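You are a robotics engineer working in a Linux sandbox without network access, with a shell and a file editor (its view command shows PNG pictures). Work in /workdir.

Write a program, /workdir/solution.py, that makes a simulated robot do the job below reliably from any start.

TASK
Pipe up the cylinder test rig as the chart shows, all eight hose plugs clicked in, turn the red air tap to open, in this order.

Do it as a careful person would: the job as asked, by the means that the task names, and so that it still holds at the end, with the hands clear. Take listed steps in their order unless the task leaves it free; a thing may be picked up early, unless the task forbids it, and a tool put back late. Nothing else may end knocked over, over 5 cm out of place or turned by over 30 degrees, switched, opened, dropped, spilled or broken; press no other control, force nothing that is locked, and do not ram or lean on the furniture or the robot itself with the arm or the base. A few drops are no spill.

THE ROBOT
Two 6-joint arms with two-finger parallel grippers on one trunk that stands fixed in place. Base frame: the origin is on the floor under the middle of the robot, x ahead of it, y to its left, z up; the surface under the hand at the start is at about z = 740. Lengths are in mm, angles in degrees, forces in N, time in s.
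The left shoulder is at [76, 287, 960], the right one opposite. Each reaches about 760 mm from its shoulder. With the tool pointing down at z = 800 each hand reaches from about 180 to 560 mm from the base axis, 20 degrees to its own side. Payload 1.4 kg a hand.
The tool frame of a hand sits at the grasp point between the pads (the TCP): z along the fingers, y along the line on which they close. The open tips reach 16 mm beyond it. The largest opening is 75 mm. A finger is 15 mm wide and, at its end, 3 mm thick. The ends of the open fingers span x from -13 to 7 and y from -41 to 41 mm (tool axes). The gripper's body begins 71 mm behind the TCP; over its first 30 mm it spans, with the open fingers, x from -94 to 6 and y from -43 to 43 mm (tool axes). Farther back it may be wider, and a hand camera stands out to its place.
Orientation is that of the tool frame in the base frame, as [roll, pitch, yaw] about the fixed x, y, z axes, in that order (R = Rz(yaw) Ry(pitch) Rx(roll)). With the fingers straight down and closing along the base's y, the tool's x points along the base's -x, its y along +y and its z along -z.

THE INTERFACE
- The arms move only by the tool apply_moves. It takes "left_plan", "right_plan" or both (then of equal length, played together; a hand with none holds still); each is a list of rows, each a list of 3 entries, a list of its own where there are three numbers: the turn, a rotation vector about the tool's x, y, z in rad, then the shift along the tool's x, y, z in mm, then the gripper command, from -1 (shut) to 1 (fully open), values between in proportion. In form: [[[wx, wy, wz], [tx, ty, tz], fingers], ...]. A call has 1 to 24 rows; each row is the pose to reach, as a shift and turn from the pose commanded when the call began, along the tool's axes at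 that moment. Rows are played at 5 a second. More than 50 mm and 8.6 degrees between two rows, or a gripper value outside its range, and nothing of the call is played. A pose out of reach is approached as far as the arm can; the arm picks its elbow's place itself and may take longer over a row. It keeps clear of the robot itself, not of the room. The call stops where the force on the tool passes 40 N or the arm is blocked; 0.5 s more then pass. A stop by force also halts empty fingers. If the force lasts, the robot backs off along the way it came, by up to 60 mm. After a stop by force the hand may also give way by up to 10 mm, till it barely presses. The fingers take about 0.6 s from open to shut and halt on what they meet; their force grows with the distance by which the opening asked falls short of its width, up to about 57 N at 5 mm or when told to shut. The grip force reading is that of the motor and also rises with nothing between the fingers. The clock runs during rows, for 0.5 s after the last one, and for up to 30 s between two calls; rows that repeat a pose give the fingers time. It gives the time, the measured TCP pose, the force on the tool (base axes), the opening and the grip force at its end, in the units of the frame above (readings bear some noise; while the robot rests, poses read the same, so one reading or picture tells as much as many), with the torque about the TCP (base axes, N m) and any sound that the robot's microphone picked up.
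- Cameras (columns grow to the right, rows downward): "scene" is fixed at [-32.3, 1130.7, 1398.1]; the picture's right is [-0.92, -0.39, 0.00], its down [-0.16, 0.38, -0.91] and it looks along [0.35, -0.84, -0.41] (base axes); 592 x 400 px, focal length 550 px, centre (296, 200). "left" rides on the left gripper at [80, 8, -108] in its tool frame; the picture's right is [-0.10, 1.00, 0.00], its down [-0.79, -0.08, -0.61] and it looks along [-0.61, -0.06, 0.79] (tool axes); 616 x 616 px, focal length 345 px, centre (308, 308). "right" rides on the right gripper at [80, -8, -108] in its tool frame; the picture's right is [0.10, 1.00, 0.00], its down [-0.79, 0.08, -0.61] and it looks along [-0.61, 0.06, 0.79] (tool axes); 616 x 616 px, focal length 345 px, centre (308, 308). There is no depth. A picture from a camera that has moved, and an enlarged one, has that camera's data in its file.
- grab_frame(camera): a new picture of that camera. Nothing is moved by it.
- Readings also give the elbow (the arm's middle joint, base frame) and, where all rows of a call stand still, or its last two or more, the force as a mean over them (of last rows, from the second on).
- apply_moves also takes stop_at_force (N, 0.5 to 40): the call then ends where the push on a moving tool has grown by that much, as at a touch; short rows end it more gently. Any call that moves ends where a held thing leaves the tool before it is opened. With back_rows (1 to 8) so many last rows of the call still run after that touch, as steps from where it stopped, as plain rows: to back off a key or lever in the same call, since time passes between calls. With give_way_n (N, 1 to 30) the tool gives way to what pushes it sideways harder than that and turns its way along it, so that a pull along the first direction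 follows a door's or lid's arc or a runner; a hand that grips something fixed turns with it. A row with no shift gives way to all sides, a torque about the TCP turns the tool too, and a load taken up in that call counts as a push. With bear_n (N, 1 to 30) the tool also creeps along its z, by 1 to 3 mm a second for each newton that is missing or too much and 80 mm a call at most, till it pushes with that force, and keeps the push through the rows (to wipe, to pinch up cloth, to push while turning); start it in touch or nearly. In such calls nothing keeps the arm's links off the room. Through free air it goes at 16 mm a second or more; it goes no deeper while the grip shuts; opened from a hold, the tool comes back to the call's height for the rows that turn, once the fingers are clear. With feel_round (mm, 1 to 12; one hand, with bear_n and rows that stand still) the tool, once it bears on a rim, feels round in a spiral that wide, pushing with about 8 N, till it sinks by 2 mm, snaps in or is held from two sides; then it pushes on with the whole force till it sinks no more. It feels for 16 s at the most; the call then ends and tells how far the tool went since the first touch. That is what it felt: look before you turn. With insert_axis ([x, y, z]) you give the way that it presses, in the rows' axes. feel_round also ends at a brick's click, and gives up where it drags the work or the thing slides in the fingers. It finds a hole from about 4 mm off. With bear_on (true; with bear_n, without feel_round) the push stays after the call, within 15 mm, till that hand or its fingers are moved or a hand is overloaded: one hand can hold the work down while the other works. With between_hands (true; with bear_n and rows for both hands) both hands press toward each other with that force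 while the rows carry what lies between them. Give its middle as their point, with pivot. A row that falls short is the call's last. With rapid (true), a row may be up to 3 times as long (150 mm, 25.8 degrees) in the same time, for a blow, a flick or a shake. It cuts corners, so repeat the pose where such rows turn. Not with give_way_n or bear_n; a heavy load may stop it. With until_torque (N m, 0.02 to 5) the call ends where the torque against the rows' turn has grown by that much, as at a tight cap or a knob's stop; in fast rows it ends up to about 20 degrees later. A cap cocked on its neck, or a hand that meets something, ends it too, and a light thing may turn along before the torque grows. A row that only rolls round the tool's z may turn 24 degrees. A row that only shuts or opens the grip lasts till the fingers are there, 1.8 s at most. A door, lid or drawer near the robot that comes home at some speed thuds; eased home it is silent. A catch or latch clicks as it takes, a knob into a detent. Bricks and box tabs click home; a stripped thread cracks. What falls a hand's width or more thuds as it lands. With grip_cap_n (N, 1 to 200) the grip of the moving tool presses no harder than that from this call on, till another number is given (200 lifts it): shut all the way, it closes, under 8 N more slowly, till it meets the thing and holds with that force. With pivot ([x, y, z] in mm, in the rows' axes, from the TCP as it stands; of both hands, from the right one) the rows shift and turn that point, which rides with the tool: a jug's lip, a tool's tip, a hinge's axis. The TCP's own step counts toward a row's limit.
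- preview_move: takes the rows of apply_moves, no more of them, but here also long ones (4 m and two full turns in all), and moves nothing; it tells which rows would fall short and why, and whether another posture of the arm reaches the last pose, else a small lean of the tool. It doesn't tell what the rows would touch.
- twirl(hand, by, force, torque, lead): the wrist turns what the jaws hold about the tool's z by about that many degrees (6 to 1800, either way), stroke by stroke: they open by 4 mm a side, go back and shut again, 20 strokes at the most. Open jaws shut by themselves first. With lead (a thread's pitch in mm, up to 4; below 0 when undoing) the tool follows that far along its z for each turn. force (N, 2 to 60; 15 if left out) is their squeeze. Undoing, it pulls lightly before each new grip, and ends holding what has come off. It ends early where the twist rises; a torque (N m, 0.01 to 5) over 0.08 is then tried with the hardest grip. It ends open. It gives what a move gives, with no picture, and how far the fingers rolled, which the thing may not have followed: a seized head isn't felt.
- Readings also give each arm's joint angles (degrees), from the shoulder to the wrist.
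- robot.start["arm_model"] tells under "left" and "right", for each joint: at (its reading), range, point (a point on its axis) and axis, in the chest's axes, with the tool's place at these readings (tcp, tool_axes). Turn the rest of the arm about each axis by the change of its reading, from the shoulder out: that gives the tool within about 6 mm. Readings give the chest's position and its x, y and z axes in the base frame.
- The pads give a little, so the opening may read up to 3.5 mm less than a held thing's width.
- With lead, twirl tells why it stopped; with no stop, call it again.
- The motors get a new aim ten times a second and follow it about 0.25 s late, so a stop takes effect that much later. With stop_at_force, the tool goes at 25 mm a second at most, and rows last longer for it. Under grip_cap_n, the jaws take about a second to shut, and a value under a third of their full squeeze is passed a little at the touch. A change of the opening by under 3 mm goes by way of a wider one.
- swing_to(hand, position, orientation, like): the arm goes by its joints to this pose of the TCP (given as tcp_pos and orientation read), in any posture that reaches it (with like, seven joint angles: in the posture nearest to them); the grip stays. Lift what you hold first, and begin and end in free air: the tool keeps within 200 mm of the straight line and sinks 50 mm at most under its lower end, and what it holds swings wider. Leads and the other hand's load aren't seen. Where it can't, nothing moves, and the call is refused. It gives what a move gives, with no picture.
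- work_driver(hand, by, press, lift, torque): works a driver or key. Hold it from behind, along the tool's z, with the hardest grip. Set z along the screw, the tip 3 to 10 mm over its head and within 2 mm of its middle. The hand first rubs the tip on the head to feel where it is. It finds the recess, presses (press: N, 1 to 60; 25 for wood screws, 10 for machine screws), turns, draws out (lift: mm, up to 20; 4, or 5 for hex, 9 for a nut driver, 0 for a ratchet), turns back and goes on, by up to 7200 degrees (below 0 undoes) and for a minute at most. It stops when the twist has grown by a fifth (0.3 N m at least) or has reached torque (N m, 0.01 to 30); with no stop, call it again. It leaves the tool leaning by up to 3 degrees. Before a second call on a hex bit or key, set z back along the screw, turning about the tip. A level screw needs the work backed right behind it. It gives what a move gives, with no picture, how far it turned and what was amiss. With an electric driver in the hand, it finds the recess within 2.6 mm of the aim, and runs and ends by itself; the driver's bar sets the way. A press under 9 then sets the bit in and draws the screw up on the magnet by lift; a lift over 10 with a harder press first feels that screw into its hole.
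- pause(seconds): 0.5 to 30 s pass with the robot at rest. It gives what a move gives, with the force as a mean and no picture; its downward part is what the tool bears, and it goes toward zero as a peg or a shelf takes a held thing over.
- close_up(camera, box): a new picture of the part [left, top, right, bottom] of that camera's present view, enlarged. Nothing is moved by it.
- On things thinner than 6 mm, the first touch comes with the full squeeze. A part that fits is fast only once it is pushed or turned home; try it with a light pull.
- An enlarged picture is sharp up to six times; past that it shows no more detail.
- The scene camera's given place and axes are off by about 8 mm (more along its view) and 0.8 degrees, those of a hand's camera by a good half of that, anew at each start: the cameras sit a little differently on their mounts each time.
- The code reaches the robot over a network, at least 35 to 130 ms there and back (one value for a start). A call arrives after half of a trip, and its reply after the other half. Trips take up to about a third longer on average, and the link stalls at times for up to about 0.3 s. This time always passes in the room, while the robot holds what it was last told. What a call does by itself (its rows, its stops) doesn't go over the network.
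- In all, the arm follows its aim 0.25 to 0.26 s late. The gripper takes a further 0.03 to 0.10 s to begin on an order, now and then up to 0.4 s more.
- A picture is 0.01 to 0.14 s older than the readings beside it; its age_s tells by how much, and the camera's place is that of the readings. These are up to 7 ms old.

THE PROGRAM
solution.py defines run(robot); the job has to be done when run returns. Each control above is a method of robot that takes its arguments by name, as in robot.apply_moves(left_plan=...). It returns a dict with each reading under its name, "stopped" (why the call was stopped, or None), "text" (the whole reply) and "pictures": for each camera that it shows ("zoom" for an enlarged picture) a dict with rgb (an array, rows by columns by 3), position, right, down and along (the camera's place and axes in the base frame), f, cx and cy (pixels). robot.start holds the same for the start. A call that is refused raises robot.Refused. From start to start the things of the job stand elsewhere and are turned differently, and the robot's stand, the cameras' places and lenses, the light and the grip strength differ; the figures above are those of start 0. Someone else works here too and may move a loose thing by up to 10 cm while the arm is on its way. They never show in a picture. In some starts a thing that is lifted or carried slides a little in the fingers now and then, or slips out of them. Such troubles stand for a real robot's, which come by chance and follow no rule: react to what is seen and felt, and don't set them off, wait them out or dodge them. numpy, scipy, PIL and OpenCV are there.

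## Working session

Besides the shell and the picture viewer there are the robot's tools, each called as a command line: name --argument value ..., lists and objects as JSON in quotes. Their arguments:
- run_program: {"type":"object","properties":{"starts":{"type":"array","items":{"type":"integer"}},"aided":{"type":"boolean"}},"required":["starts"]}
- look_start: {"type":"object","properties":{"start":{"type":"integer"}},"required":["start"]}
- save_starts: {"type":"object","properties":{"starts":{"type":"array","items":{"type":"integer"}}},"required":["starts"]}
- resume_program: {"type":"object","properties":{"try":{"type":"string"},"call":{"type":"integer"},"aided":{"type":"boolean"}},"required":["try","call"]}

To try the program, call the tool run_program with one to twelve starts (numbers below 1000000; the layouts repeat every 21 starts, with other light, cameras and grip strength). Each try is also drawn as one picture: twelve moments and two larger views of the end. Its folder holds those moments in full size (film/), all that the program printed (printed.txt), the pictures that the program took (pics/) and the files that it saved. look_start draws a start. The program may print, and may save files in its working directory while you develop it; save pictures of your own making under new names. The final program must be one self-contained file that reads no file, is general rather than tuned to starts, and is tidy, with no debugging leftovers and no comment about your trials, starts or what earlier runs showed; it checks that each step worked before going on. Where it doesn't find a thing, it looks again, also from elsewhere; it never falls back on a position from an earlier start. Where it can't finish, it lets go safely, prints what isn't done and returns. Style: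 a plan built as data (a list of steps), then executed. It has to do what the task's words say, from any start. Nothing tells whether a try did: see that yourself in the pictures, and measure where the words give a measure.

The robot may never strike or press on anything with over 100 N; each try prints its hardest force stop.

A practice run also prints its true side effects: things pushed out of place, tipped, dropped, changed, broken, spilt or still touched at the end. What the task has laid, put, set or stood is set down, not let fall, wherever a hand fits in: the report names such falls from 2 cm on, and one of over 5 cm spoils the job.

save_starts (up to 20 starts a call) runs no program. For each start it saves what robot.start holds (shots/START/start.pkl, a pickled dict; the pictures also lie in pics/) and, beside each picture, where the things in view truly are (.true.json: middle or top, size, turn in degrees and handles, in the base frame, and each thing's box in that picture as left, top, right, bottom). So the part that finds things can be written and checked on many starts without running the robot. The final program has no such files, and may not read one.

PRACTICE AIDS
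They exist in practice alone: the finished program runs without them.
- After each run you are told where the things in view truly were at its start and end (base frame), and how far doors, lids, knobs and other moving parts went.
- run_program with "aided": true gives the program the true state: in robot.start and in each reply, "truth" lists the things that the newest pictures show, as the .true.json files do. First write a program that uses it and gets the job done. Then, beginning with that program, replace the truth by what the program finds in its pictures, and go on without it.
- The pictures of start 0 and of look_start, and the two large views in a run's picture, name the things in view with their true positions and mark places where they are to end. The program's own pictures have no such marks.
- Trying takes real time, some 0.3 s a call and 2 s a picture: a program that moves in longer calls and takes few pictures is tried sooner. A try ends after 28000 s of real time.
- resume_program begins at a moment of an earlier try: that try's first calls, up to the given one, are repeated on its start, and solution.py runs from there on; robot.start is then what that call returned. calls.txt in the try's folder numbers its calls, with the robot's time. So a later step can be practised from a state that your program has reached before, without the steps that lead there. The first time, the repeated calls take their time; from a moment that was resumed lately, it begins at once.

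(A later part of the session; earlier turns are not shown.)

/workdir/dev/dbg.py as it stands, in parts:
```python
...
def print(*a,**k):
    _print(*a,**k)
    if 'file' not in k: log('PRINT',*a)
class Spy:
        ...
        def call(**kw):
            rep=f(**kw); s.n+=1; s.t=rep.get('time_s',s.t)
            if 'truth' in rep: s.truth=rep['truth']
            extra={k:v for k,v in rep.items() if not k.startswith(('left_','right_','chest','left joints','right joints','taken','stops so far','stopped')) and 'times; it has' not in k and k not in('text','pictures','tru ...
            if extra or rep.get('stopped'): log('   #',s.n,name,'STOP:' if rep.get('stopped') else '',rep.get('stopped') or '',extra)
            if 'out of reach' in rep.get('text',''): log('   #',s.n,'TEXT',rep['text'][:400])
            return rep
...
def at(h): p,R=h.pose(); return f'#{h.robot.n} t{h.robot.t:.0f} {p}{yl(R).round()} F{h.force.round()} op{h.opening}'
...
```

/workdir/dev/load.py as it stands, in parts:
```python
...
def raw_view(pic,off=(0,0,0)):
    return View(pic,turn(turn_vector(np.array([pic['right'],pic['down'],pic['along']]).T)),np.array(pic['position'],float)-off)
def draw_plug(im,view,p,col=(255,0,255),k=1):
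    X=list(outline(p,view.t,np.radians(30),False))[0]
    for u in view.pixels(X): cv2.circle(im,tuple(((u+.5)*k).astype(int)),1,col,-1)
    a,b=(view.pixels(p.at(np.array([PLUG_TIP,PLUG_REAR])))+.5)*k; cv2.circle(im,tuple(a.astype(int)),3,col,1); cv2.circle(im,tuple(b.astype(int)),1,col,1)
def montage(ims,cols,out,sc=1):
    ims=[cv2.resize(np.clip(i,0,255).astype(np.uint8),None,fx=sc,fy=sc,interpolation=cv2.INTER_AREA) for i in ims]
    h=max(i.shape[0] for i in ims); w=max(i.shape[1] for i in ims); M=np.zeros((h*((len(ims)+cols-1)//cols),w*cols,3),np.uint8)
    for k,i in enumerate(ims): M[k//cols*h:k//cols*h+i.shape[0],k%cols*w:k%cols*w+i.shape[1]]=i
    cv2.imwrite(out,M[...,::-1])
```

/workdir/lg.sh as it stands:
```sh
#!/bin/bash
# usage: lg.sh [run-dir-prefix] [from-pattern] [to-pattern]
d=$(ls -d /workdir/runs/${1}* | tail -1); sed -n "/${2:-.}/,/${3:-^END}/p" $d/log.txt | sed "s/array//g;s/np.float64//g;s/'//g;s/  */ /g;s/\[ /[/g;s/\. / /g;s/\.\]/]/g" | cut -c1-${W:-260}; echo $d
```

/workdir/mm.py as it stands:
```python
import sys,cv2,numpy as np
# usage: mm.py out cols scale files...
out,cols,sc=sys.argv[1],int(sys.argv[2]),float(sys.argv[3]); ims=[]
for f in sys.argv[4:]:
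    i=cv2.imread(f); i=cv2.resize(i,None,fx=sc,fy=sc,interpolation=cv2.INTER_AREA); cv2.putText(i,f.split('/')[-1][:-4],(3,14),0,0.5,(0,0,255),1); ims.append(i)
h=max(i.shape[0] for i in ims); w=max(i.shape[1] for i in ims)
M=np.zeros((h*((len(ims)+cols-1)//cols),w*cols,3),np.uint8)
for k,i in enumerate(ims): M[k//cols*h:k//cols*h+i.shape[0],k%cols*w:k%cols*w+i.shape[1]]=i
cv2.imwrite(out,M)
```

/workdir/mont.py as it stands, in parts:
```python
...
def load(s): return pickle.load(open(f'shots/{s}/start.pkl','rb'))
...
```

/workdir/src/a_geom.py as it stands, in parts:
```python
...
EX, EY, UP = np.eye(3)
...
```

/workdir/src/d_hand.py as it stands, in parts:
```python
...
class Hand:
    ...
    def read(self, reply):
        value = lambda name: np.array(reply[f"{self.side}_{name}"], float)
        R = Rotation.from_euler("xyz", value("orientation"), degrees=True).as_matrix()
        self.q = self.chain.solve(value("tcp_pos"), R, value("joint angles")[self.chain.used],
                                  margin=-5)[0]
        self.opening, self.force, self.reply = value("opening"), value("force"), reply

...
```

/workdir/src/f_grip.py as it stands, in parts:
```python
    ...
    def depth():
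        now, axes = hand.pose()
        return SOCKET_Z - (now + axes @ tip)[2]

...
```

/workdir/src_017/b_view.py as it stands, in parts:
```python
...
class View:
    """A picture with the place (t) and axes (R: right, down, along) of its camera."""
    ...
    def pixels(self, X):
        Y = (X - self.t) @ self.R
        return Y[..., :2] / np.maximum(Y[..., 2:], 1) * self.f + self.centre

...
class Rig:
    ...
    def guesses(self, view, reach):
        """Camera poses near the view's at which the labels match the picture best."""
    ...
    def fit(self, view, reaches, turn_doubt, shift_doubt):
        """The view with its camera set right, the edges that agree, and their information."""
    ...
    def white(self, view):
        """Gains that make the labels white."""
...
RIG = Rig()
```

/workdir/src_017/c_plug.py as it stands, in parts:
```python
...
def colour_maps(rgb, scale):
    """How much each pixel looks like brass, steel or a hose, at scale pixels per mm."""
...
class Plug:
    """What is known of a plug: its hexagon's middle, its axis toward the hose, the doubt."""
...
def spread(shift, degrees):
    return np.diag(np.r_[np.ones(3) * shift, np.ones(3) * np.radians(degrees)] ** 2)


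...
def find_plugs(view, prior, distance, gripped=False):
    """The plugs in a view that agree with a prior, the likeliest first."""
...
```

run_program --starts '[1,2,3,5]' --aided true

```text
start 1: the program ran to its end; ended at 728 s after 528 calls; force stops 2, the hardest at 54 N; side effects: none; picture: runs/018_start1/film.png
truly, at the start (base frame, mm): yellow air hose middle [467.0, 310.0, 747.0]; yellow hose plug middle [405.0, 384.0, 748.0], turned 56.0 degrees; yellow hose plug middle [379.0, 342.0, 749.0], turned 54.0 degrees; blue air hose middle [398.0, 296.0, 744.0]; blue hose plug middle [309.0, 332.0, 748.0], turned 83.0 degrees; blue hose plug middle [304.0, 279.0, 748.0], turned 84.0 degrees; yellow air hose middle [389.0, -146.0, 744.0]; yellow hose plug middle [294.0, -136.0, 748.0], turned 100.0 degrees; yellow hose plug middle [303.0, -189.0, 748.0], turned 100.0 degrees; blue air hose middle [426.0, -258.0, 744.0]; blue hose plug middle [331.0, -256.0, 748.0], turned 105.0 degrees; blue hose plug middle [345.0, -308.0, 748.0], turned 105.0 degrees; red air tap middle [516.0, -55.0, 796.0], turned to 0.0 degrees (shut 0.0, open -90.0); valve bonnet middle [394.0, -420.0, 767.0], turned 85.0 degrees; valve bonnet middle [454.0, -422.0, 767.0], turned 91.0 degrees; valve bonnet middle [331.0, -422.0, 767.0], turned 90.0 degrees
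truly, at the end (base frame, mm): yellow air hose middle [495.0, 130.0, 881.0]; yellow hose plug middle [444.0, 86.0, 806.0], turned 120.0 degrees; yellow hose plug middle [519.0, 170.0, 806.0], turned 35.0 degrees; blue air hose middle [509.0, 144.0, 877.0]; blue hose plug middle [444.0, 175.0, 806.0], turned 25.0 degrees; blue hose plug middle [519.0, 120.0, 806.0], turned 96.0 degrees; yellow air hose middle [442.0, 60.0, 893.0]; yellow hose plug middle [369.0, 35.0, 806.0], turned 145.0 degrees; yellow hose plug middle [518.0, 70.0, 807.0], turned -176.0 degrees; blue air hose middle [443.0, -10.0, 890.0]; blue hose plug middle [370.0, -55.0, 806.0], turned 159.0 degrees; blue hose plug middle [519.0, 20.0, 806.0], turned -158.0 degrees; red air tap middle [519.0, -52.0, 796.0], turned to -89.6 degrees (shut 0.0, open -90.0); valve bonnet middle [331.0, -422.0, 767.0], turned 90.0 degrees; valve bonnet middle [394.0, -420.0, 767.0], turned 85.0 degrees; valve body middle [330.0, -487.0, 764.0], turned -83.0 degrees
truly, parts that move: red air tap turns from 0 (shut) to -90 (open) degrees: 0 at the start, -89.7 to 0 on the way, -89.6 at the end
blue hose into 2: the left hand can't reach there
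blue hose into 2: stopped in row 2 (left hand): the force on the tool passed its limit at 54 N (the readings are from after the stop); the commanded pose is now the measured one
blue hose into 2: stopped in row 2 (left hand): the force on the tool passed its limit at 53 N (the readings are from after the stop); the commanded pose is now the measured one
yellow hose into 1: no loose yellow plug is to be seen
yellow hose into 3: the yellow plug is no longer where it was seen
yellow hose into 3: the yellow plug is no longer where it was seen
yellow hose into 3: the yellow plug is no longer where it was seen
yellow hose into 3: the yellow plug is no longer where it was seen
yellow hose into 3: the yellow plug is no longer where it was seen
yellow hose into 3: the yellow plug is no longer where it was seen
blue hose into 4: the free blue plug had to be moved first
The rig is piped up and the tap is open.

start 2: the program ran to its end; ended at 216 s after 163 calls; force stops 0; side effects: none; picture: runs/018_start2/film.png
truly, at the start (base frame, mm): yellow air hose middle [380.0, 282.0, 744.0]; yellow hose plug middle [287.0, 306.0, 748.0], turned 92.0 degrees; yellow hose plug middle [289.0, 252.0, 748.0], turned 92.0 degrees; blue air hose middle [334.0, 180.0, 744.0]; blue hose plug middle [240.0, 195.0, 748.0], turned 97.0 degrees; blue hose plug middle [247.0, 141.0, 748.0], turned 97.0 degrees; yellow air hose middle [374.0, -263.0, 744.0]; yellow hose plug middle [284.0, -232.0, 748.0], turned 88.0 degrees; yellow hose plug middle [281.0, -286.0, 748.0], turned 87.0 degrees; blue air hose middle [482.0, -416.0, 744.0]; blue hose plug middle [410.0, -353.0, 748.0], turned 65.0 degrees; blue hose plug middle [387.0, -401.0, 748.0], turned 64.0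 degrees; red air tap middle [466.0, -155.0, 796.0], turned to 0.0 degrees (shut 0.0, open -90.0); blue t-shirt middle [218.0, 553.0, 766.0], its own corners (two of the hem, then the upper outer ends) [[329.0, 500.0, 742.0], [207.0, 477.0, 742.0], [311.0, 623.0, 751.0], [305.0, 425.0, 741.0]], the middle of its top edge [117.0, 519.0, 743.0], 17% lying open; piping chart middle [624.0, -40.0, 873.0], turned -91.0 degrees; folded green t-shirt middle [527.0, 541.0, 769.0], turned -89.0 degrees
truly, at the end (base frame, mm): yellow air hose middle [380.0, 282.0, 744.0]; yellow hose plug middle [287.0, 306.0, 748.0], turned 92.0 degrees; yellow hose plug middle [289.0, 252.0, 748.0], turned 92.0 degrees; blue air hose middle [359.0, 48.0, 878.0]; blue hose plug middle [394.0, 75.0, 806.0], turned 26.0 degrees; blue hose plug middle [354.0, 47.0, 773.0], turned 28.0 degrees; yellow air hose middle [374.0, -263.0, 744.0]; yellow hose plug middle [284.0, -232.0, 748.0], turned 88.0 degrees; yellow hose plug middle [281.0, -286.0, 748.0], turned 87.0 degrees; blue air hose middle [482.0, -416.0, 744.0]; blue hose plug middle [410.0, -353.0, 748.0], turned 65.0 degrees; blue hose plug middle [387.0, -401.0, 748.0], turned 64.0 degrees; red air tap middle [466.0, -155.0, 796.0], turned to 0.0 degrees (shut 0.0, open -90.0); valve bonnet middle [281.0, -522.0, 767.0], turned 90.0 degrees; valve bonnet middle [344.0, -519.0, 767.0], turned 85.0 degrees; blue t-shirt middle [218.0, 553.0, 766.0], its own corners (two of the hem, then the upper outer ends) [[329.0, 500.0, 742.0], [207.0, 477.0, 742.0], [311.0, 623.0, 751.0], [305.0, 425.0, 741.0]], the middle of its top edge [117.0, 519.0, 743.0], 17% lying open
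truly, parts that move: red air tap turns from 0 (shut) to -90 (open) degrees: 0 at the start, 0 to 0 on the way, 0 at the end
blue hose into 2: the left hand fell short
blue hose into 2: the left hand fell short
blue hose into 2: the left hand fell short
blue hose into 2: the left hand fell short
blue hose into 2: the left hand fell short
blue hose into 2: the left hand fell short
blue hose into 2: the left hand fell short
blue hose into 2: the left hand fell short
blue hose into 2: the left hand fell short
blue hose into 2: the left hand fell short
blue hose into 2: the left hand fell short
blue hose into 2: the left hand fell short
Not done: blue hose into 2; yellow hose into B; yellow hose into 1; make room; find the rig; yellow hose into D; yellow hose into 3; blue hose into C; blue hose into 4; check the plugs; open the air tap; take the hand clear

start 3: the program ran to its end; ended at 577 s after 423 calls; force stops 0; side effects: none; picture: runs/018_start3/film.png
truly, at the start (base frame, mm): yellow air hose middle [502.0, 327.0, 744.0]; yellow hose plug middle [427.0, 390.0, 748.0], turned 65.0 degrees; yellow hose plug middle [409.0, 340.0, 748.0], turned 65.0 degrees; blue air hose middle [540.0, 260.0, 747.0]; blue hose plug middle [454.0, 296.0, 749.0], turned 84.0 degrees; blue hose plug middle [444.0, 245.0, 748.0], turned 83.0 degrees; yellow air hose middle [497.0, -135.0, 744.0]; yellow hose plug middle [401.0, -135.0, 748.0], turned 106.0 degrees; yellow hose plug middle [416.0, -187.0, 748.0], turned 106.0 degrees; blue air hose middle [475.0, -297.0, 744.0]; blue hose plug middle [390.0, -256.0, 748.0], turned 80.0 degrees; blue hose plug middle [381.0, -309.0, 748.0], turned 80.0 degrees; red air tap middle [566.0, -55.0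, 796.0], turned to 0.0 degrees (shut 0.0, open -90.0); valve bonnet middle [381.0, -422.0, 767.0], turned 90.0 degrees; valve bonnet middle [444.0, -419.0, 767.0], turned 85.0 degrees
truly, at the end (base frame, mm): yellow air hose middle [539.0, 125.0, 895.0]; yellow hose plug middle [569.0, 170.0, 806.0], turned 52.0 degrees; yellow hose plug middle [494.0, 85.0, 806.0], turned 119.0 degrees; blue air hose middle [539.0, 148.0, 894.0]; blue hose plug middle [494.0, 175.0, 806.0], turned 25.0 degrees; blue hose plug middle [569.0, 120.0, 806.0], turned 94.0 degrees; yellow air hose middle [461.0, 16.0, 879.0]; yellow hose plug middle [419.0, 35.0, 806.0], turned 145.0 degrees; yellow hose plug middle [470.0, 9.0, 773.0], turned 147.0 degrees; blue air hose middle [475.0, -297.0, 744.0]; blue hose plug middle [390.0, -256.0, 748.0], turned 80.0 degrees; blue hose plug middle [381.0, -309.0, 748.0], turned 80.0 degrees; red air tap middle [566.0, -55.0, 796.0], turned to -0.0 degrees (shut 0.0, open -90.0); valve bonnet middle [381.0, -422.0, 767.0], turned 90.0 degrees; valve body middle [380.0, -487.0, 764.0], turned -83.0 degrees; valve bonnet middle [444.0, -419.0, 767.0], turned 85.0 degrees
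truly, parts that move: red air tap turns from 0 (shut) to -90 (open) degrees: 0 at the start, 0 to 0 on the way, -0 at the end
blue hose into 2: the free blue plug had to be moved first
yellow hose into 3: the yellow plug is no longer where it was seen
yellow hose into 3: the yellow plug is no longer where it was seen
yellow hose into 3: the yellow plug is no longer where it was seen
yellow hose into 3: the yellow plug is no longer where it was seen
yellow hose into 3: the yellow plug is no longer where it was seen
yellow hose into 3: the yellow plug is no longer where it was seen
yellow hose into 3: the yellow plug is no longer where it was seen
yellow hose into 3: the yellow plug is no longer where it was seen
yellow hose into 3: the yellow plug is no longer where it was seen
yellow hose into 3: the yellow plug is no longer where it was seen
yellow hose into 3: the yellow plug is no longer where it was seen
yellow hose into 3: the yellow plug is no longer where it was seen
Not done: yellow hose into 3; blue hose into C; blue hose into 4; check the plugs; open the air tap; take the hand clear

start 5: the program ran to its end; ended at 531 s after 386 calls; force stops 1, the hardest at 56 N; side effects: none; picture: runs/018_start5/film.png
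truly, at the start (base frame, mm): yellow air hose middle [451.0, 242.0, 744.0]; yellow hose plug middle [357.0, 260.0, 748.0], turned 96.0 degrees; yellow hose plug middle [362.0, 206.0, 748.0], turned 95.0 degrees; blue air hose middle [457.0, 115.0, 744.0]; blue hose plug middle [365.0, 139.0, 748.0], turned 92.0 degrees; blue hose plug middle [367.0, 85.0, 748.0], turned 92.0 degrees; yellow air hose middle [500.0, -334.0, 744.0]; yellow hose plug middle [424.0, -275.0, 748.0], turned 69.0 degrees; yellow hose plug middle [405.0, -325.0, 748.0], turned 68.0 degrees; blue air hose middle [521.0, -436.0, 744.0]; blue hose plug middle [431.0, -405.0, 748.0], turned 87.0 degrees; blue hose plug middle [428.0, -459.0, 748.0], turned 87.0 degrees; red air tap middle [566.0, -205.0, 796.0], turned to 0.0 degrees (shut 0.0, open -90.0); blue t-shirt middle [318.0, 503.0, 766.0], its own corners (two of the hem, then the upper outer ends) [[429.0, 450.0, 742.0], [307.0, 427.0, 742.0], [411.0, 573.0, 751.0], [405.0, 375.0, 741.0]], the middle of its top edge [217.0, 469.0, 743.0], 17% lying open
truly, at the end (base frame, mm): yellow air hose middle [540.0, -25.0, 895.0]; yellow hose plug middle [569.0, 20.0, 806.0], turned 53.0 degrees; yellow hose plug middle [494.0, -65.0, 806.0], turned 120.0 degrees; blue air hose middle [538.0, -2.0, 894.0]; blue hose plug middle [494.0, 25.0, 806.0], turned 26.0 degrees; blue hose plug middle [569.0, -30.0, 806.0], turned 95.0 degrees; yellow air hose middle [495.0, -92.0, 892.0]; yellow hose plug middle [419.0, -115.0, 806.0], turned 145.0 degrees; yellow hose plug middle [569.0, -80.0, 806.0], turned 156.0 degrees; blue air hose middle [494.0, -161.0, 890.0]; blue hose plug middle [420.0, -204.0, 806.0], turned 160.0 degrees; blue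 hose plug middle [568.0, -130.0, 806.0], turned -180.0 degrees; red air tap middle [569.0, -202.0, 796.0], turned to -87.9 degrees (shut 0.0, open -90.0); blue t-shirt middle [318.0, 503.0, 766.0], its own corners (two of the hem, then the upper outer ends) [[429.0, 450.0, 742.0], [307.0, 427.0, 742.0], [411.0, 573.0, 751.0], [405.0, 375.0, 741.0]], the middle of its top edge [217.0, 469.0, 743.0], 17% lying open; valve bonnet middle [381.0, -572.0, 767.0], turned 90.0 degrees; valve bonnet middle [444.0, -569.0, 767.0], turned 85.0 degrees
truly, parts that move: red air tap turns from 0 (shut) to -90 (open) degrees: 0 at the start, -87.9 to 0 on the way, -87.9 at the end
blue hose into 2: stopped in row 2 (left hand): the force on the tool passed its limit at 56 N (the readings are from after the stop); the commanded pose is now the measured one
The rig is piped up and the tap is open.
```

```bash
cd /workdir; W=220 ./lg.sh 018_start1 'STEP blue hose into 2' 'STEP yellow hose into B' | grep -v -E 'heldfit' ; W=400 ./lg.sh 018_start2 'STEP blue hose into 2' 'PRINT' | head -12;  W=220 ./lg.sh 018_start5 'STEP blue hose into 2' 'PRINT' | grep -v heldfit | head -14
```

```text
STEP blue hose into 2 left #44 t60
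 travel #45 t63 [-181.8 256.1 859.7][-45 36 0] F[1 1 -1] op30.0 cpu0.2
 loose #47 agree 229 [[-112.2 202.7 769.7] az-116 t11 s0.58 d[0.8 -1.3 -3.3] Ty27t11]
 travel #48 t67 [-196 195.1 848.1][0 40 1] F[0 0 1] op30.0 cpu0.3
 loose #50 agree 174 [[-112.9 205.1 770.7] az-148 t5 s0.57 d[0.1 1.1 -2.3] Ty27t11]
 travel #51 t70 [-166.9 222.8 798.1][-20 62 4] F[-0 -1 1] op30.0 cpu0.3
 loose #53 agree 0 [[-113 205.7 772.2] az-164 t10 s0.76 d[0 1.7 -0.8] Ty27t11]
PRINT blue hose into 2: the left hand cant reach there
 travel #55 t75 [-155 297.2 879.7][-45 35 -0] F[-2 -1 -0] op30.0 cpu0.4
 loose #57 agree 238 [[-112.3 206 769.3] az-102 t18 s0.60 d[0.7 2 -3.7] Ty27t11]
 travel #58 t80 [-196.3 197.6 847.3][-0 40 0] F[0 1 2] op30.0 cpu0.3
 loose #60 agree 168 [[-112.6 204.5 770.4] az-139 t4 s0.57 d[0.4 0.5 -2.6] Ty27t11]
 travel #61 t84 [-148 243.9 801.2][-50 63 4] F[-0 -0 3] op30.0 cpu0.4
 loose #63 agree 12 [[-113.6 205.7 772.5] az-166 t11 s0.87 d[-0.6 1.7 -0.5] Ty27t11]
 # 66 apply_moves STOP: stopped in row 2 (left hand): the force on the tool passed its limit at 54 N (the readings are from after the stop); the commanded pose is now the measured one {}
PRINT blue hose into 2: stopped in row 2 (left hand): the force on the tool passed its limit at 54 N (the readings are from after the stop); the commanded pose is now the measured one
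 released #69 t92 [-166.8 273.6 822.6][-45 66 12] F[1 -3 -3] op30.0
 travel #70 t94 [-191.7 273.1 872.5][-45 35 1] F[1 0 -1] op30.0 cpu0.3
 loose #72 agree 229 [[-112.4 203 769.7] az-115 t11 s0.59 d[0.6 -1 -3.3] Ty27t11]
 travel #73 t98 [-200.4 195.8 845.2][-0 40 0] F[-1 2 1] op30.0 cpu0.3
 loose #75 agree 162 [[-112.8 204.4 770.8] az-150 t5 s0.61 d[0.2 0.4 -2.2] Ty27t11]
 travel #76 t102 [-154.7 231.2 799.2][-35 62 4] F[1 0 2] op30.0 cpu0.3
 loose #78 agree 0 [[-113.3 204.9 772.2] az-165 t11 s0.83 d[-0.3 0.9 -0.8] Ty27t11]
 settle [2.5 -1.6 0.7] [-2.2 1.1 -0.9] [3.5 -1.1 1.2] [-2.9 0.7 0.2] [3.8 -1.3 2.2]
 # 85 apply_moves STOP: stopped in row 2 (left hand): the force on the tool passed its limit at 53 N (the readings are from after the stop); the commanded pose is now the measured one {}
PRINT blue hose into 2: stopped in row 2 (left hand): the force on the tool passed its limit at 53 N (the readings are from after the stop); the commanded pose is now the measured one
 released #87 t112 [-150.8 233.4 800 ][-33 66 10] F[0 -3 -3] op30.0
 travel #88 t116 [-154.8 298.9 875.7][-46 34 0] F[-3 -1 1] op30.0 cpu0.3
 loose #90 agree 232 [[-110.9 204.5 769 ] az-118 t15 s0.60 d[2.1 -0.5 -4 ] Ty26t12]
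 travel #91 t120 [-194.2 192.3 853.5][0 41 -1] F[0 0 2] op30.0 cpu0.2
 loose #93 agree 182 [[-113.1 204.8 770.8] az-161 t7 s0.55 d[-0.1 -0.2 -2.2] Ty26t12]
 travel #94 t126 [-148.9 241.7 795.2][-50 62 6] F[-1 -1 3] op30.0 cpu0.3
 loose #96 agree 10 [[-113.2 206.4 772.4] az-168 t12 s0.90 d[-0.2 1.4 -0.6] Ty26t12]
 took #103 t134 [-121.7 210.5 807.4][-51 66 10] F[2 -1 -3] op12.9 [-1.9 -0 12.7] a59.6 b0.0
 held #108 t141 [-12.7 176.1 851.7][5 59 -0] F[-3 1 1] op12.9 [-2.7 -0.1 14.9] a58.9 b-0.0 | [1.6 177.2 842 ] az-174 t1 s0.79 d[0.6 1.2 -0 ] Ty96t1
 settle [0.4 -2.3 0.8] [-1 1.4 -1.4] [1.2 -0.5 0.7] [1.1 -0.5 0.9] [0.3 -0.2 0.3]
 # 119 apply_moves STOP: stopped in row 2 (left hand): the arm was blocked; the commanded pose is now the measured one {heard: snap}
 press 2 True [0.3 -0.2 4.3] (-1,-0,-4.0|5) (-1,0,-8.1|7) (-2,-0,-9.9|10) (-3,1,-12.2|13) (0,0,-12.6|-0) (1,1,-12.6|1) (2,1,-11.2|-7) (0,1,-12.5|1)
 released #125 t161 [-78.1 172.1 844.8][5 59 1] F[5 -2 -3] op30.0
STEP yellow hose into B left #126 t161
STEP blue hose into 2 left #347 t482
STEP yellow hose into B left #348 t482
/workdir/runs/018_start1
STEP blue hose into 2 left #45 t64
 travel #46 t67 [-183.1 256.3 856.3][-45 35 -0] F[1 -0 1] op30.1 cpu0.3
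 loose #48 agree 224 [[-115.4 201.4 772 ] az-161 t12 s0.70 d[-0.4 -0.6 -1 ] Ty28t12]
 travel #49 t71 [-199.6 192.5 850 ][-0 39 -0] F[0 -0 1] op30.1 cpu0.3
 loose #51 agree 183 [[-116.1 201.8 772.5] az-162 t13 s0.67 d[-1.1 -0.2 -0.5] Ty28t12]
 # 52 apply_moves {left hand out of reach, approached as far as the arm can: "row 5 (row 5: the arm would meet the robots body; short by 3.0 mm and 4.0 degrees)"}
 # 52 TEXT time_s: 73.6
left_tcp_pos: [270.5, 54.4, 842.1]
left_orientation: [178.0, 42.5, 161.1]
left_force: [1.7, -4.0, -1.4]
left_wrist_torque: [-0.03, 0.07, 0.04]
left_opening: 30.1
STEP blue hose into 2 left #42 t63
 travel #43 t66 [-182.7 255.6 859.2][-45 35 0] F[0 1 0] op29.8 cpu0.3
 loose #45 agree 221 [[-113.2 205.6 769.1] az-104 t12 s0.55 d[0.8 -1.4 -3.9] Ty26t11]
 travel #46 t70 [-197.7 198.8 847.8][-0 40 0] F[-1 3 1] op29.8 cpu0.3
 loose #48 agree 175 [[-114.6 207 770.1] az-51 t4 s0.51 d[-0.6 -0 -2.9] Ty26t11]
 travel #49 t73 [-160.5 223.2 800.2][-20 59 1] F[-0 -1 0] op29.8 cpu0.3
 loose #51 agree 0 [[-113 208.6 771.9] az-153 t9 s0.75 d[1 1.6 -1.1] Ty26t11]
 # 55 apply_moves STOP: stopped in row 2 (left hand): the force on the tool passed its limit at 56 N (the readings are from after the stop); the commanded pose is now the measured one {}
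PRINT blue hose into 2: stopped in row 2 (left hand): the force on the tool passed its limit at 56 N (the readings are from after the stop); the commanded pose is now the measured one
/workdir/runs/018_start5
```

```bash
cd /workdir && W=200 ./lg.sh 018_start3 'STEP yellow hose into 3' 'PRINT' | head -10; W=200 ./lg.sh 018_start3 'STEP blue hose into 2' 'STEP yellow hose into B' | grep -v -E 'heldfit|^ travel'| head -16;  W=200 ./lg.sh 018_start5 'STEP check' | grep -v -E '^ travel'; W=200 ./lg.sh 018_start1 'STEP yellow hose into 1' 'STEP make' | grep -v -E 'heldfit|^ travel' | head -24; grep -h '^ tap' runs/018_start1/log.txt; cat > pic.py <<'E'
import sys,glob,json,re
# usage: pic.py run call... -> picture files of those call numbers
d=sorted(glob.glob('/workdir/runs/'+sys.argv[1]+'*'))[-1]
calls=[l.split() for l in open(d+'/calls.txt') if l[0].isdigit()]
looks=[int(c[0]) for c in calls if c[3] in('grab_frame','close_up')]
files=[f for f in sorted(glob.glob(d+'/pics/*.png')) if not f.split('/')[-1].startswith('000')]
m=dict(zip(looks[::-1],files[::-1]))
print(*[m[int(a)] for a in sys.argv[2:]])
E
ls runs/018_start3/pics/*.png | wc -l; grep -c -E 'grab_frame|close_up' runs/018_start3/calls.txt
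```

```text
STEP yellow hose into 3 right #247 t337
 travel #248 t339 [-180.2 -12.9 875.9][50 35 -0] F[1 1 -1] op30.0 cpu0.3
 loose #250 agree 193 [[-98.2 62.8 773 ] az-51 t9 s0.78 d[0.8 -1.2 -0 ] Ty147t9]
 travel #251 t343 [-98.8 -23.1 852.6][95 40 -0] F[-1 0 0] op30.0 cpu0.3
 loose #253 agree 141 [[-98.9 62.5 773.4] az-51 t10 s0.68 d[0.1 -1.5 0.4] Ty147t9]
 travel #254 t349 [-142.1 32 801.1][30 61 10] F[-3 -1 2] op30.0 cpu0.4
 loose #256 agree 25 []
PRINT yellow hose into 3: the yellow plug is no longer where it was seen
STEP yellow hose into 3 right #341 t459
 travel #342 t463 [-170.6 -8.9 875.2][50 35 0] F[0 1 2] op30.0 cpu0.2
STEP blue hose into 2 left #68 t95
 loose #71 agree 233 [[-115.7 202.5 770.2] az165 t15 s0.55 d[-0.7 -0.5 -2.8] Ty27t10]
 loose #74 agree 179 [[-116.1 203.3 769.8] az-174 t16 s0.56 d[-1.1 0.3 -3.2] Ty27t10]
 loose #77 agree 0 [[-115.5 204.8 772.6] az-167 t10 s0.89 d[-0.5 1.8 -0.4] Ty27t10]
 took #84 t115 [-127.5 212.8 809.2][-45 55 8] F[-0 -0 -2] op14.4 [-3 -0 11.3] a50.1 b0.0
 released #90 t123 [-157.9 251.9 843.3][-46 51 -0] F[3 -1 -2] op30.4
PRINT blue hose into 2: the free blue plug had to be moved first
 loose #94 agree 255 [[-118.9 220.2 775 ] az-138 t13 s0.77 d[-0.9 3.2 2 ] Ty26t13]
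 loose #97 agree 187 [[-118.4 216.7 772.3] az-139 t13 s0.76 d[-0.4 -0.3 -0.7] Ty26t13]
 loose #100 agree 12 [[-118.4 218.1 772.4] az-139 t13 s0.91 d[-0.4 1.1 -0.6] Ty26t13]
 took #105 t141 [-127.9 224.7 808.2][-50 63 13] F[2 1 -2] op13.0 [-1.8 0 10.9] a62.7 b0.0
 held #110 t148 [-10.2 173.2 851.2][5 63 0] F[-4 1 -1] op13.0 [-3.2 -0.2 12.6] a61.6 b0.3 | [2.5 174.2 843.8] az172 t1 s0.79 d[1.5 1.2 0.8] Ty94t0
 # 118 apply_moves STOP: stopped in row 2 (left hand): the arm was blocked; the commanded pose is now the measured one {heard: snap}
 press 2 True [0.3 -0.1 3.3] (-0,0,-4.3|5) (-1,-0,-8.2|8) (-2,-0,-10.7|10) (-3,1,-13.2|14) (1,1,-12.6|-0) (1,1,-12.8|1) (2,1,-10.9|-5) (1,1,-12.5|0)
 released #124 t165 [-78.9 171.5 839.9][5 60 1] F[1 -0 -3] op30.0
STEP yellow hose into B left #125 t165
STEP check the plugs right #343 t457
STEP open the air tap right #352 t477
 tap 4 [0.0]
 settle [-13.2 1 -4.8] [2.2 1.7 3.2] [-1.5 -0.5 -2.6] [-0.2 0.7 0.1]
 tap -75 [-72.5]
 settle [-1.4 1.4 -4.9] [4.9 0.2 5.3] [-4.6 0.5 -3.9] [3.2 0.9 6.1] [-0.5 -0.6 1.2]
 tap -89 [-87.9]
STEP take the hand clear right #385 t526
PRINT The rig is piped up and the tap is open.
END 386 530.9
/workdir/runs/018_start5
STEP yellow hose into 1 left #163 t214
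 loose #166 agree 209 []
 loose #169 agree 186 []
 loose #172 agree 217 []
 loose #175 agree 215 []
 loose #178 agree 191 []
 loose #181 agree 51 [[-88.4 122.2 782.7] az-166 t17 s0.54 d[-13.4 -17.8 -23.3] Ty120t1]
PRINT yellow hose into 1: no loose yellow plug is to be seen
 loose #185 agree 211 [[-50.8 109.5 774.8] az-63 t13 s0.74 d[-3.8 3.5 2.8] Ty122t14]
 loose #188 agree 196 [[-50 105.2 771.4] az-29 t20 s0.60 d[-3 -0.8 -0.6] Ty122t14]
 loose #191 agree 100 [[-47.8 107.1 772.9] az-62 t14 s0.73 d[-0.8 1.1 0.9] Ty122t14]
 settle [2.2 -1.4 -0.6] [-2.5 4.5 -3.2] [2.6 -3.3 3.2] [0.2 -0.8 1.1]
 took #199 t264 [-58.9 103.1 807.5][15 60 14] F[1 -2 -3] op14.2 [-1.9 0 10.9] a62.9 b0.0
 held #206 t274 [-3.7 235 852.9][-65 63 0] F[-6 -0 1] op14.2 [-2.3 -0.2 12.4] a62.8 b-0.2 | [1.3 224 844.9] az-168 t1 s0.85 d[-0.7 -2 0.9] Ty40t0
 # 213 apply_moves {heard: snap}
 press 1 True [0.4 -0.4 3.6] (-1,0,-5.7|5) (-1,1,-8.1|9) (-1,-0,-10.0|13) (-2,1,-14.9|14) (-1,-2,-12.1|2) (0,-2,-11.1|-4) (-1,-1,-12.0|2)
 released #219 t289 [-29.8 291.9 845 ][-65 64 -0] F[1 -1 -3] op29.7
STEP make room left #220 t289
STEP yellow hose into 1 left #349 t482
STEP make room left #350 t482
/workdir/runs/018_start1
 tap 5 [0.0]
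 tap -76 [-74.0]
 tap -88 [-89.6]
153
150
```

```bash
cd /workdir && python3 mm.py view/a.png 3 0.65 $(python3 pic.py 018_start3 255 256 253) $(python3 pic.py 018_start1 47 50 63)
```

```text
(no output)
```

View /workdir/view/a.png

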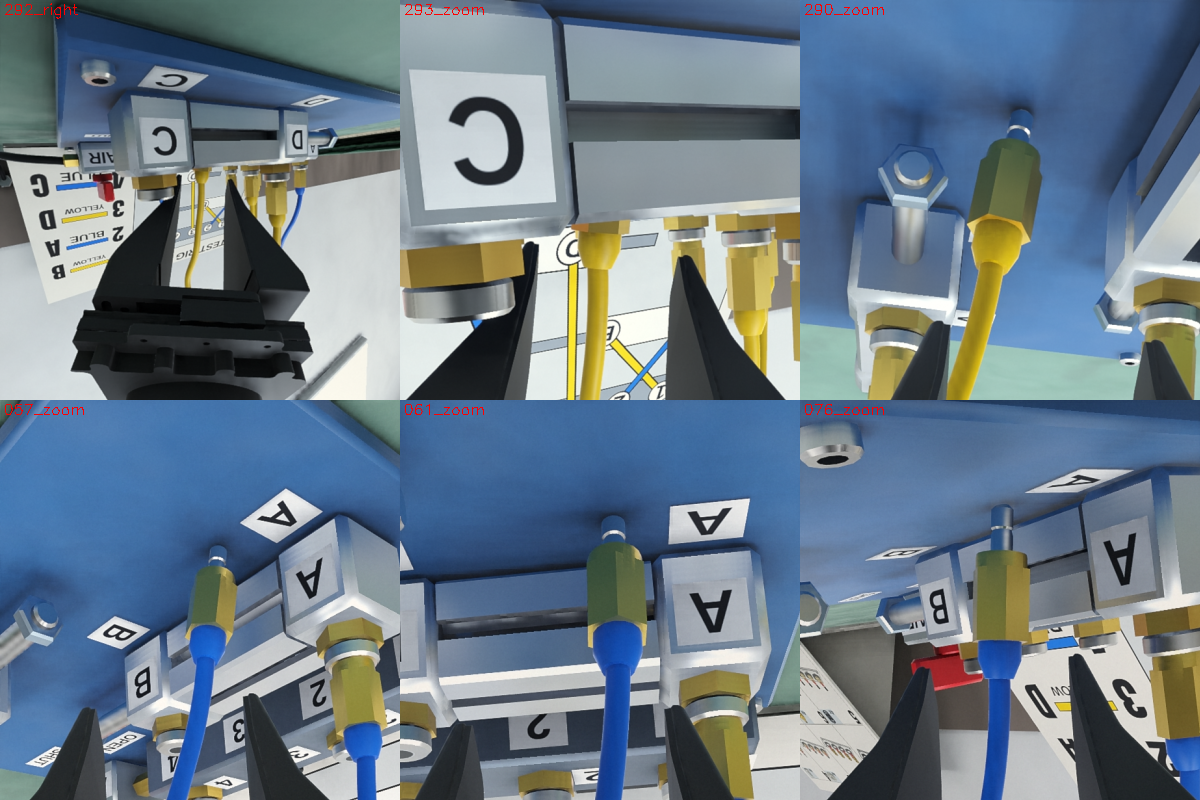

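```bash
cd /workdir && W=250 ./lg.sh 018_start1 'STEP yellow hose into B' 'STEP yellow hose into 1' | grep -v -E 'heldfit|^ travel' | head -9; cat dev/load.py; cat $(python3 pic.py 018_start1 47 | sed 's/png/json/') | tr -d ' \n' | cut -c1-600
```

```text
STEP yellow hose into B left #126 t161
 survey [[-112.5 443.4 747.8] az-34 t88 s0.82 d[-1.5 1.4 -0.2] Ty56t90, [-127.4 422.9 749 ] az-48 t89 s0.81 d[-0.4 0.9 1 ] Ty42t90]
 loose #135 agree 21 [[-111.7 442.6 750.4] az-34 t90 s0.87 d[-0.7 0.6 2.4] Ty56t90, [-128.3 422.3 750.4] az-48 t89 s0.86 d[-1.3 0.3 2.4] Ty42t90]
 took #141 t187 [-105.1 438 787.1][-34 -27 -0] F[2 0 -2] op12.9 [-1.5 -0 10.7] a63.0 b-0.0
 held #147 t197 [-98.6 156 836.9][30 63 0] F[1 2 2] op12.9 [-0.5 -0.1 11.4] a63.4 b0.1 | [-89.5 161.1 827.7] az51 t0 s0.88 d[-0.5 -0.9 -0.3] Ty120t1
 # 156 apply_moves {heard: snap}
 press B True [-0.5 0.6 3.3] (-0,0,-4.3|5) (-1,0,-8.5|7) (-1,0,-10.4|11) (-2,1,-11.7|12) (-2,2,-16.1|14) (1,1,-12.7|1) (1,1,-12.1|-7) (0,0,-13.2|2)
 released #162 t214 [-138.3 103.2 847.3][30 64 -0] F[0 0 -1] op30.0
STEP yellow hose into 1 left #163 t214
import glob,pickle,json,time,sys
for f in sorted(glob.glob('/workdir/src/[a-y]_*.py')): exec(compile(open(f).read(),f,'exec'))
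np.set_printoptions(precision=2,suppress=True,linewidth=200)
def raw_view(pic,off=(0,0,0)):
    return View(pic,turn(turn_vector(np.array([pic['right'],pic['down'],pic['along']]).T)),np.array(pic['position'],float)-off)
def draw_plug(im,view,p,col=(255,0,255),k=1):
    X=list(outline(p,view.t,np.radians(30),False))[0]
    for u in view.pixels(X): cv2.circle(im,tuple(((u+.5)*k).astype(int)),1,col,-1)
    a,b=(view.pixels(p.at(np.array([PLUG_TIP,PLUG_REAR])))+.5)*k; cv2.circle(im,tuple(a.astype(int)),3,col,1); cv2.circle(im,tuple(b.astype(int)),1,col,1)
def montage(ims,cols,out,sc=1):
    ims=[cv2.resize(np.clip(i,0,255).astype(np.uint8),None,fx=sc,fy=sc,interpolation=cv2.INTER_AREA) for i in ims]
    h=max(i.shape[0] for i in ims); w=max(i.shape[1] for i in ims); M=np.zeros((h*((len(ims)+cols-1)//cols),w*cols,3),np.uint8)
    for k,i in enumerate(ims): M[k//cols*h:k//cols*h+i.shape[0],k%cols*w:k%cols*w+i.shape[1]]=i
    cv2.imwrite(out,M[...,::-1])
{"position":[262.3,303.2,900.3],"right":[0.8046,0.5932,0.0268],"down":[0.1559,-0.2545,0.9545],"along":[0.5729,-0.7638,-0.2973],"f":1130.9,"cx":265.4,"cy":622.6,"age_s":0.038}
```

```bash
cd /workdir && cat > dev/t8.py <<'E'
exec(open('/workdir/dev/load.py').read())
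import subprocess
def loadpic(f):
    j=json.load(open(f[:-4]+'.json')); j['rgb']=cv2.imread(f)[...,::-1].copy(); return j
def views(run,n,off):
    full,zoom=subprocess.check_output(['python3','/workdir/pic.py',run,str(n-1),str(n)]).decode().split()
    v=raw_view(loadpic(full),off); fits=[RIG.fit(g,(6,4,3,2,2),2,10) for g in RIG.guesses(v,35)]; f,ag,_=max(fits,key=lambda f:f[1])
    z=View(loadpic(zoom),f.R,f.t); z.rgb=z.rgb*RIG.white(f).astype(np.float32); return z,ag
if __name__=='__main__':
  ims=[]
  for run,n,off,true in (('018_start1',47,(519,-55,0),(-113,204,773)),('018_start1',50,(519,-55,0),(-113,204,773)),('018_start5',48,(569,-205,0),(-114,207,773))):
    z,ag=views(run,n,off)
    pr=Plug('blue',[-122,208,777],UP,spread([15,15,10],[14,14,2]))
    ps=find_plugs(z,pr,z.depth(pr.middle)); p=ps[0]; print(ag,p.at(-4.5)-true,p.axis,p.parts)
    m=colour_maps(z.rgb,z.f/z.depth(pr.middle))
    u=z.pixels(p.middle).astype(int); sl=np.s_[max(u[1]-130,0):u[1]+130,u[0]-90:u[0]+90]
    big=cv2.resize(z.rgb.clip(0,255).astype(np.uint8),None,fx=2,fy=2); draw_plug(big,z,p,k=2)
    ims+=[big[2*sl[0].start:2*sl[0].stop,2*sl[1].start:2*sl[1].stop],cv2.resize(255*np.dstack([m['brass'],m['steel'],m['blue']])[sl],None,fx=2,fy=2)]
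  montage(ims,6,'/workdir/view/a.png',.8)
E
python3 dev/t8.py
```

```text
231 [ 1.42 -0.65 -3.45] [-0.08 -0.18  0.98] (np.float32(0.8899593), np.float64(0.42294592731901487))
174 [-3.84  0.5  -0.53] [-0.15 -0.04  0.99] (np.float32(0.84174174), np.float64(0.412053641445921))
177 [-1.89  0.11  0.29] [-0.2  -0.05  0.98] (np.float32(0.81896937), np.float64(0.6441948581202439))
```

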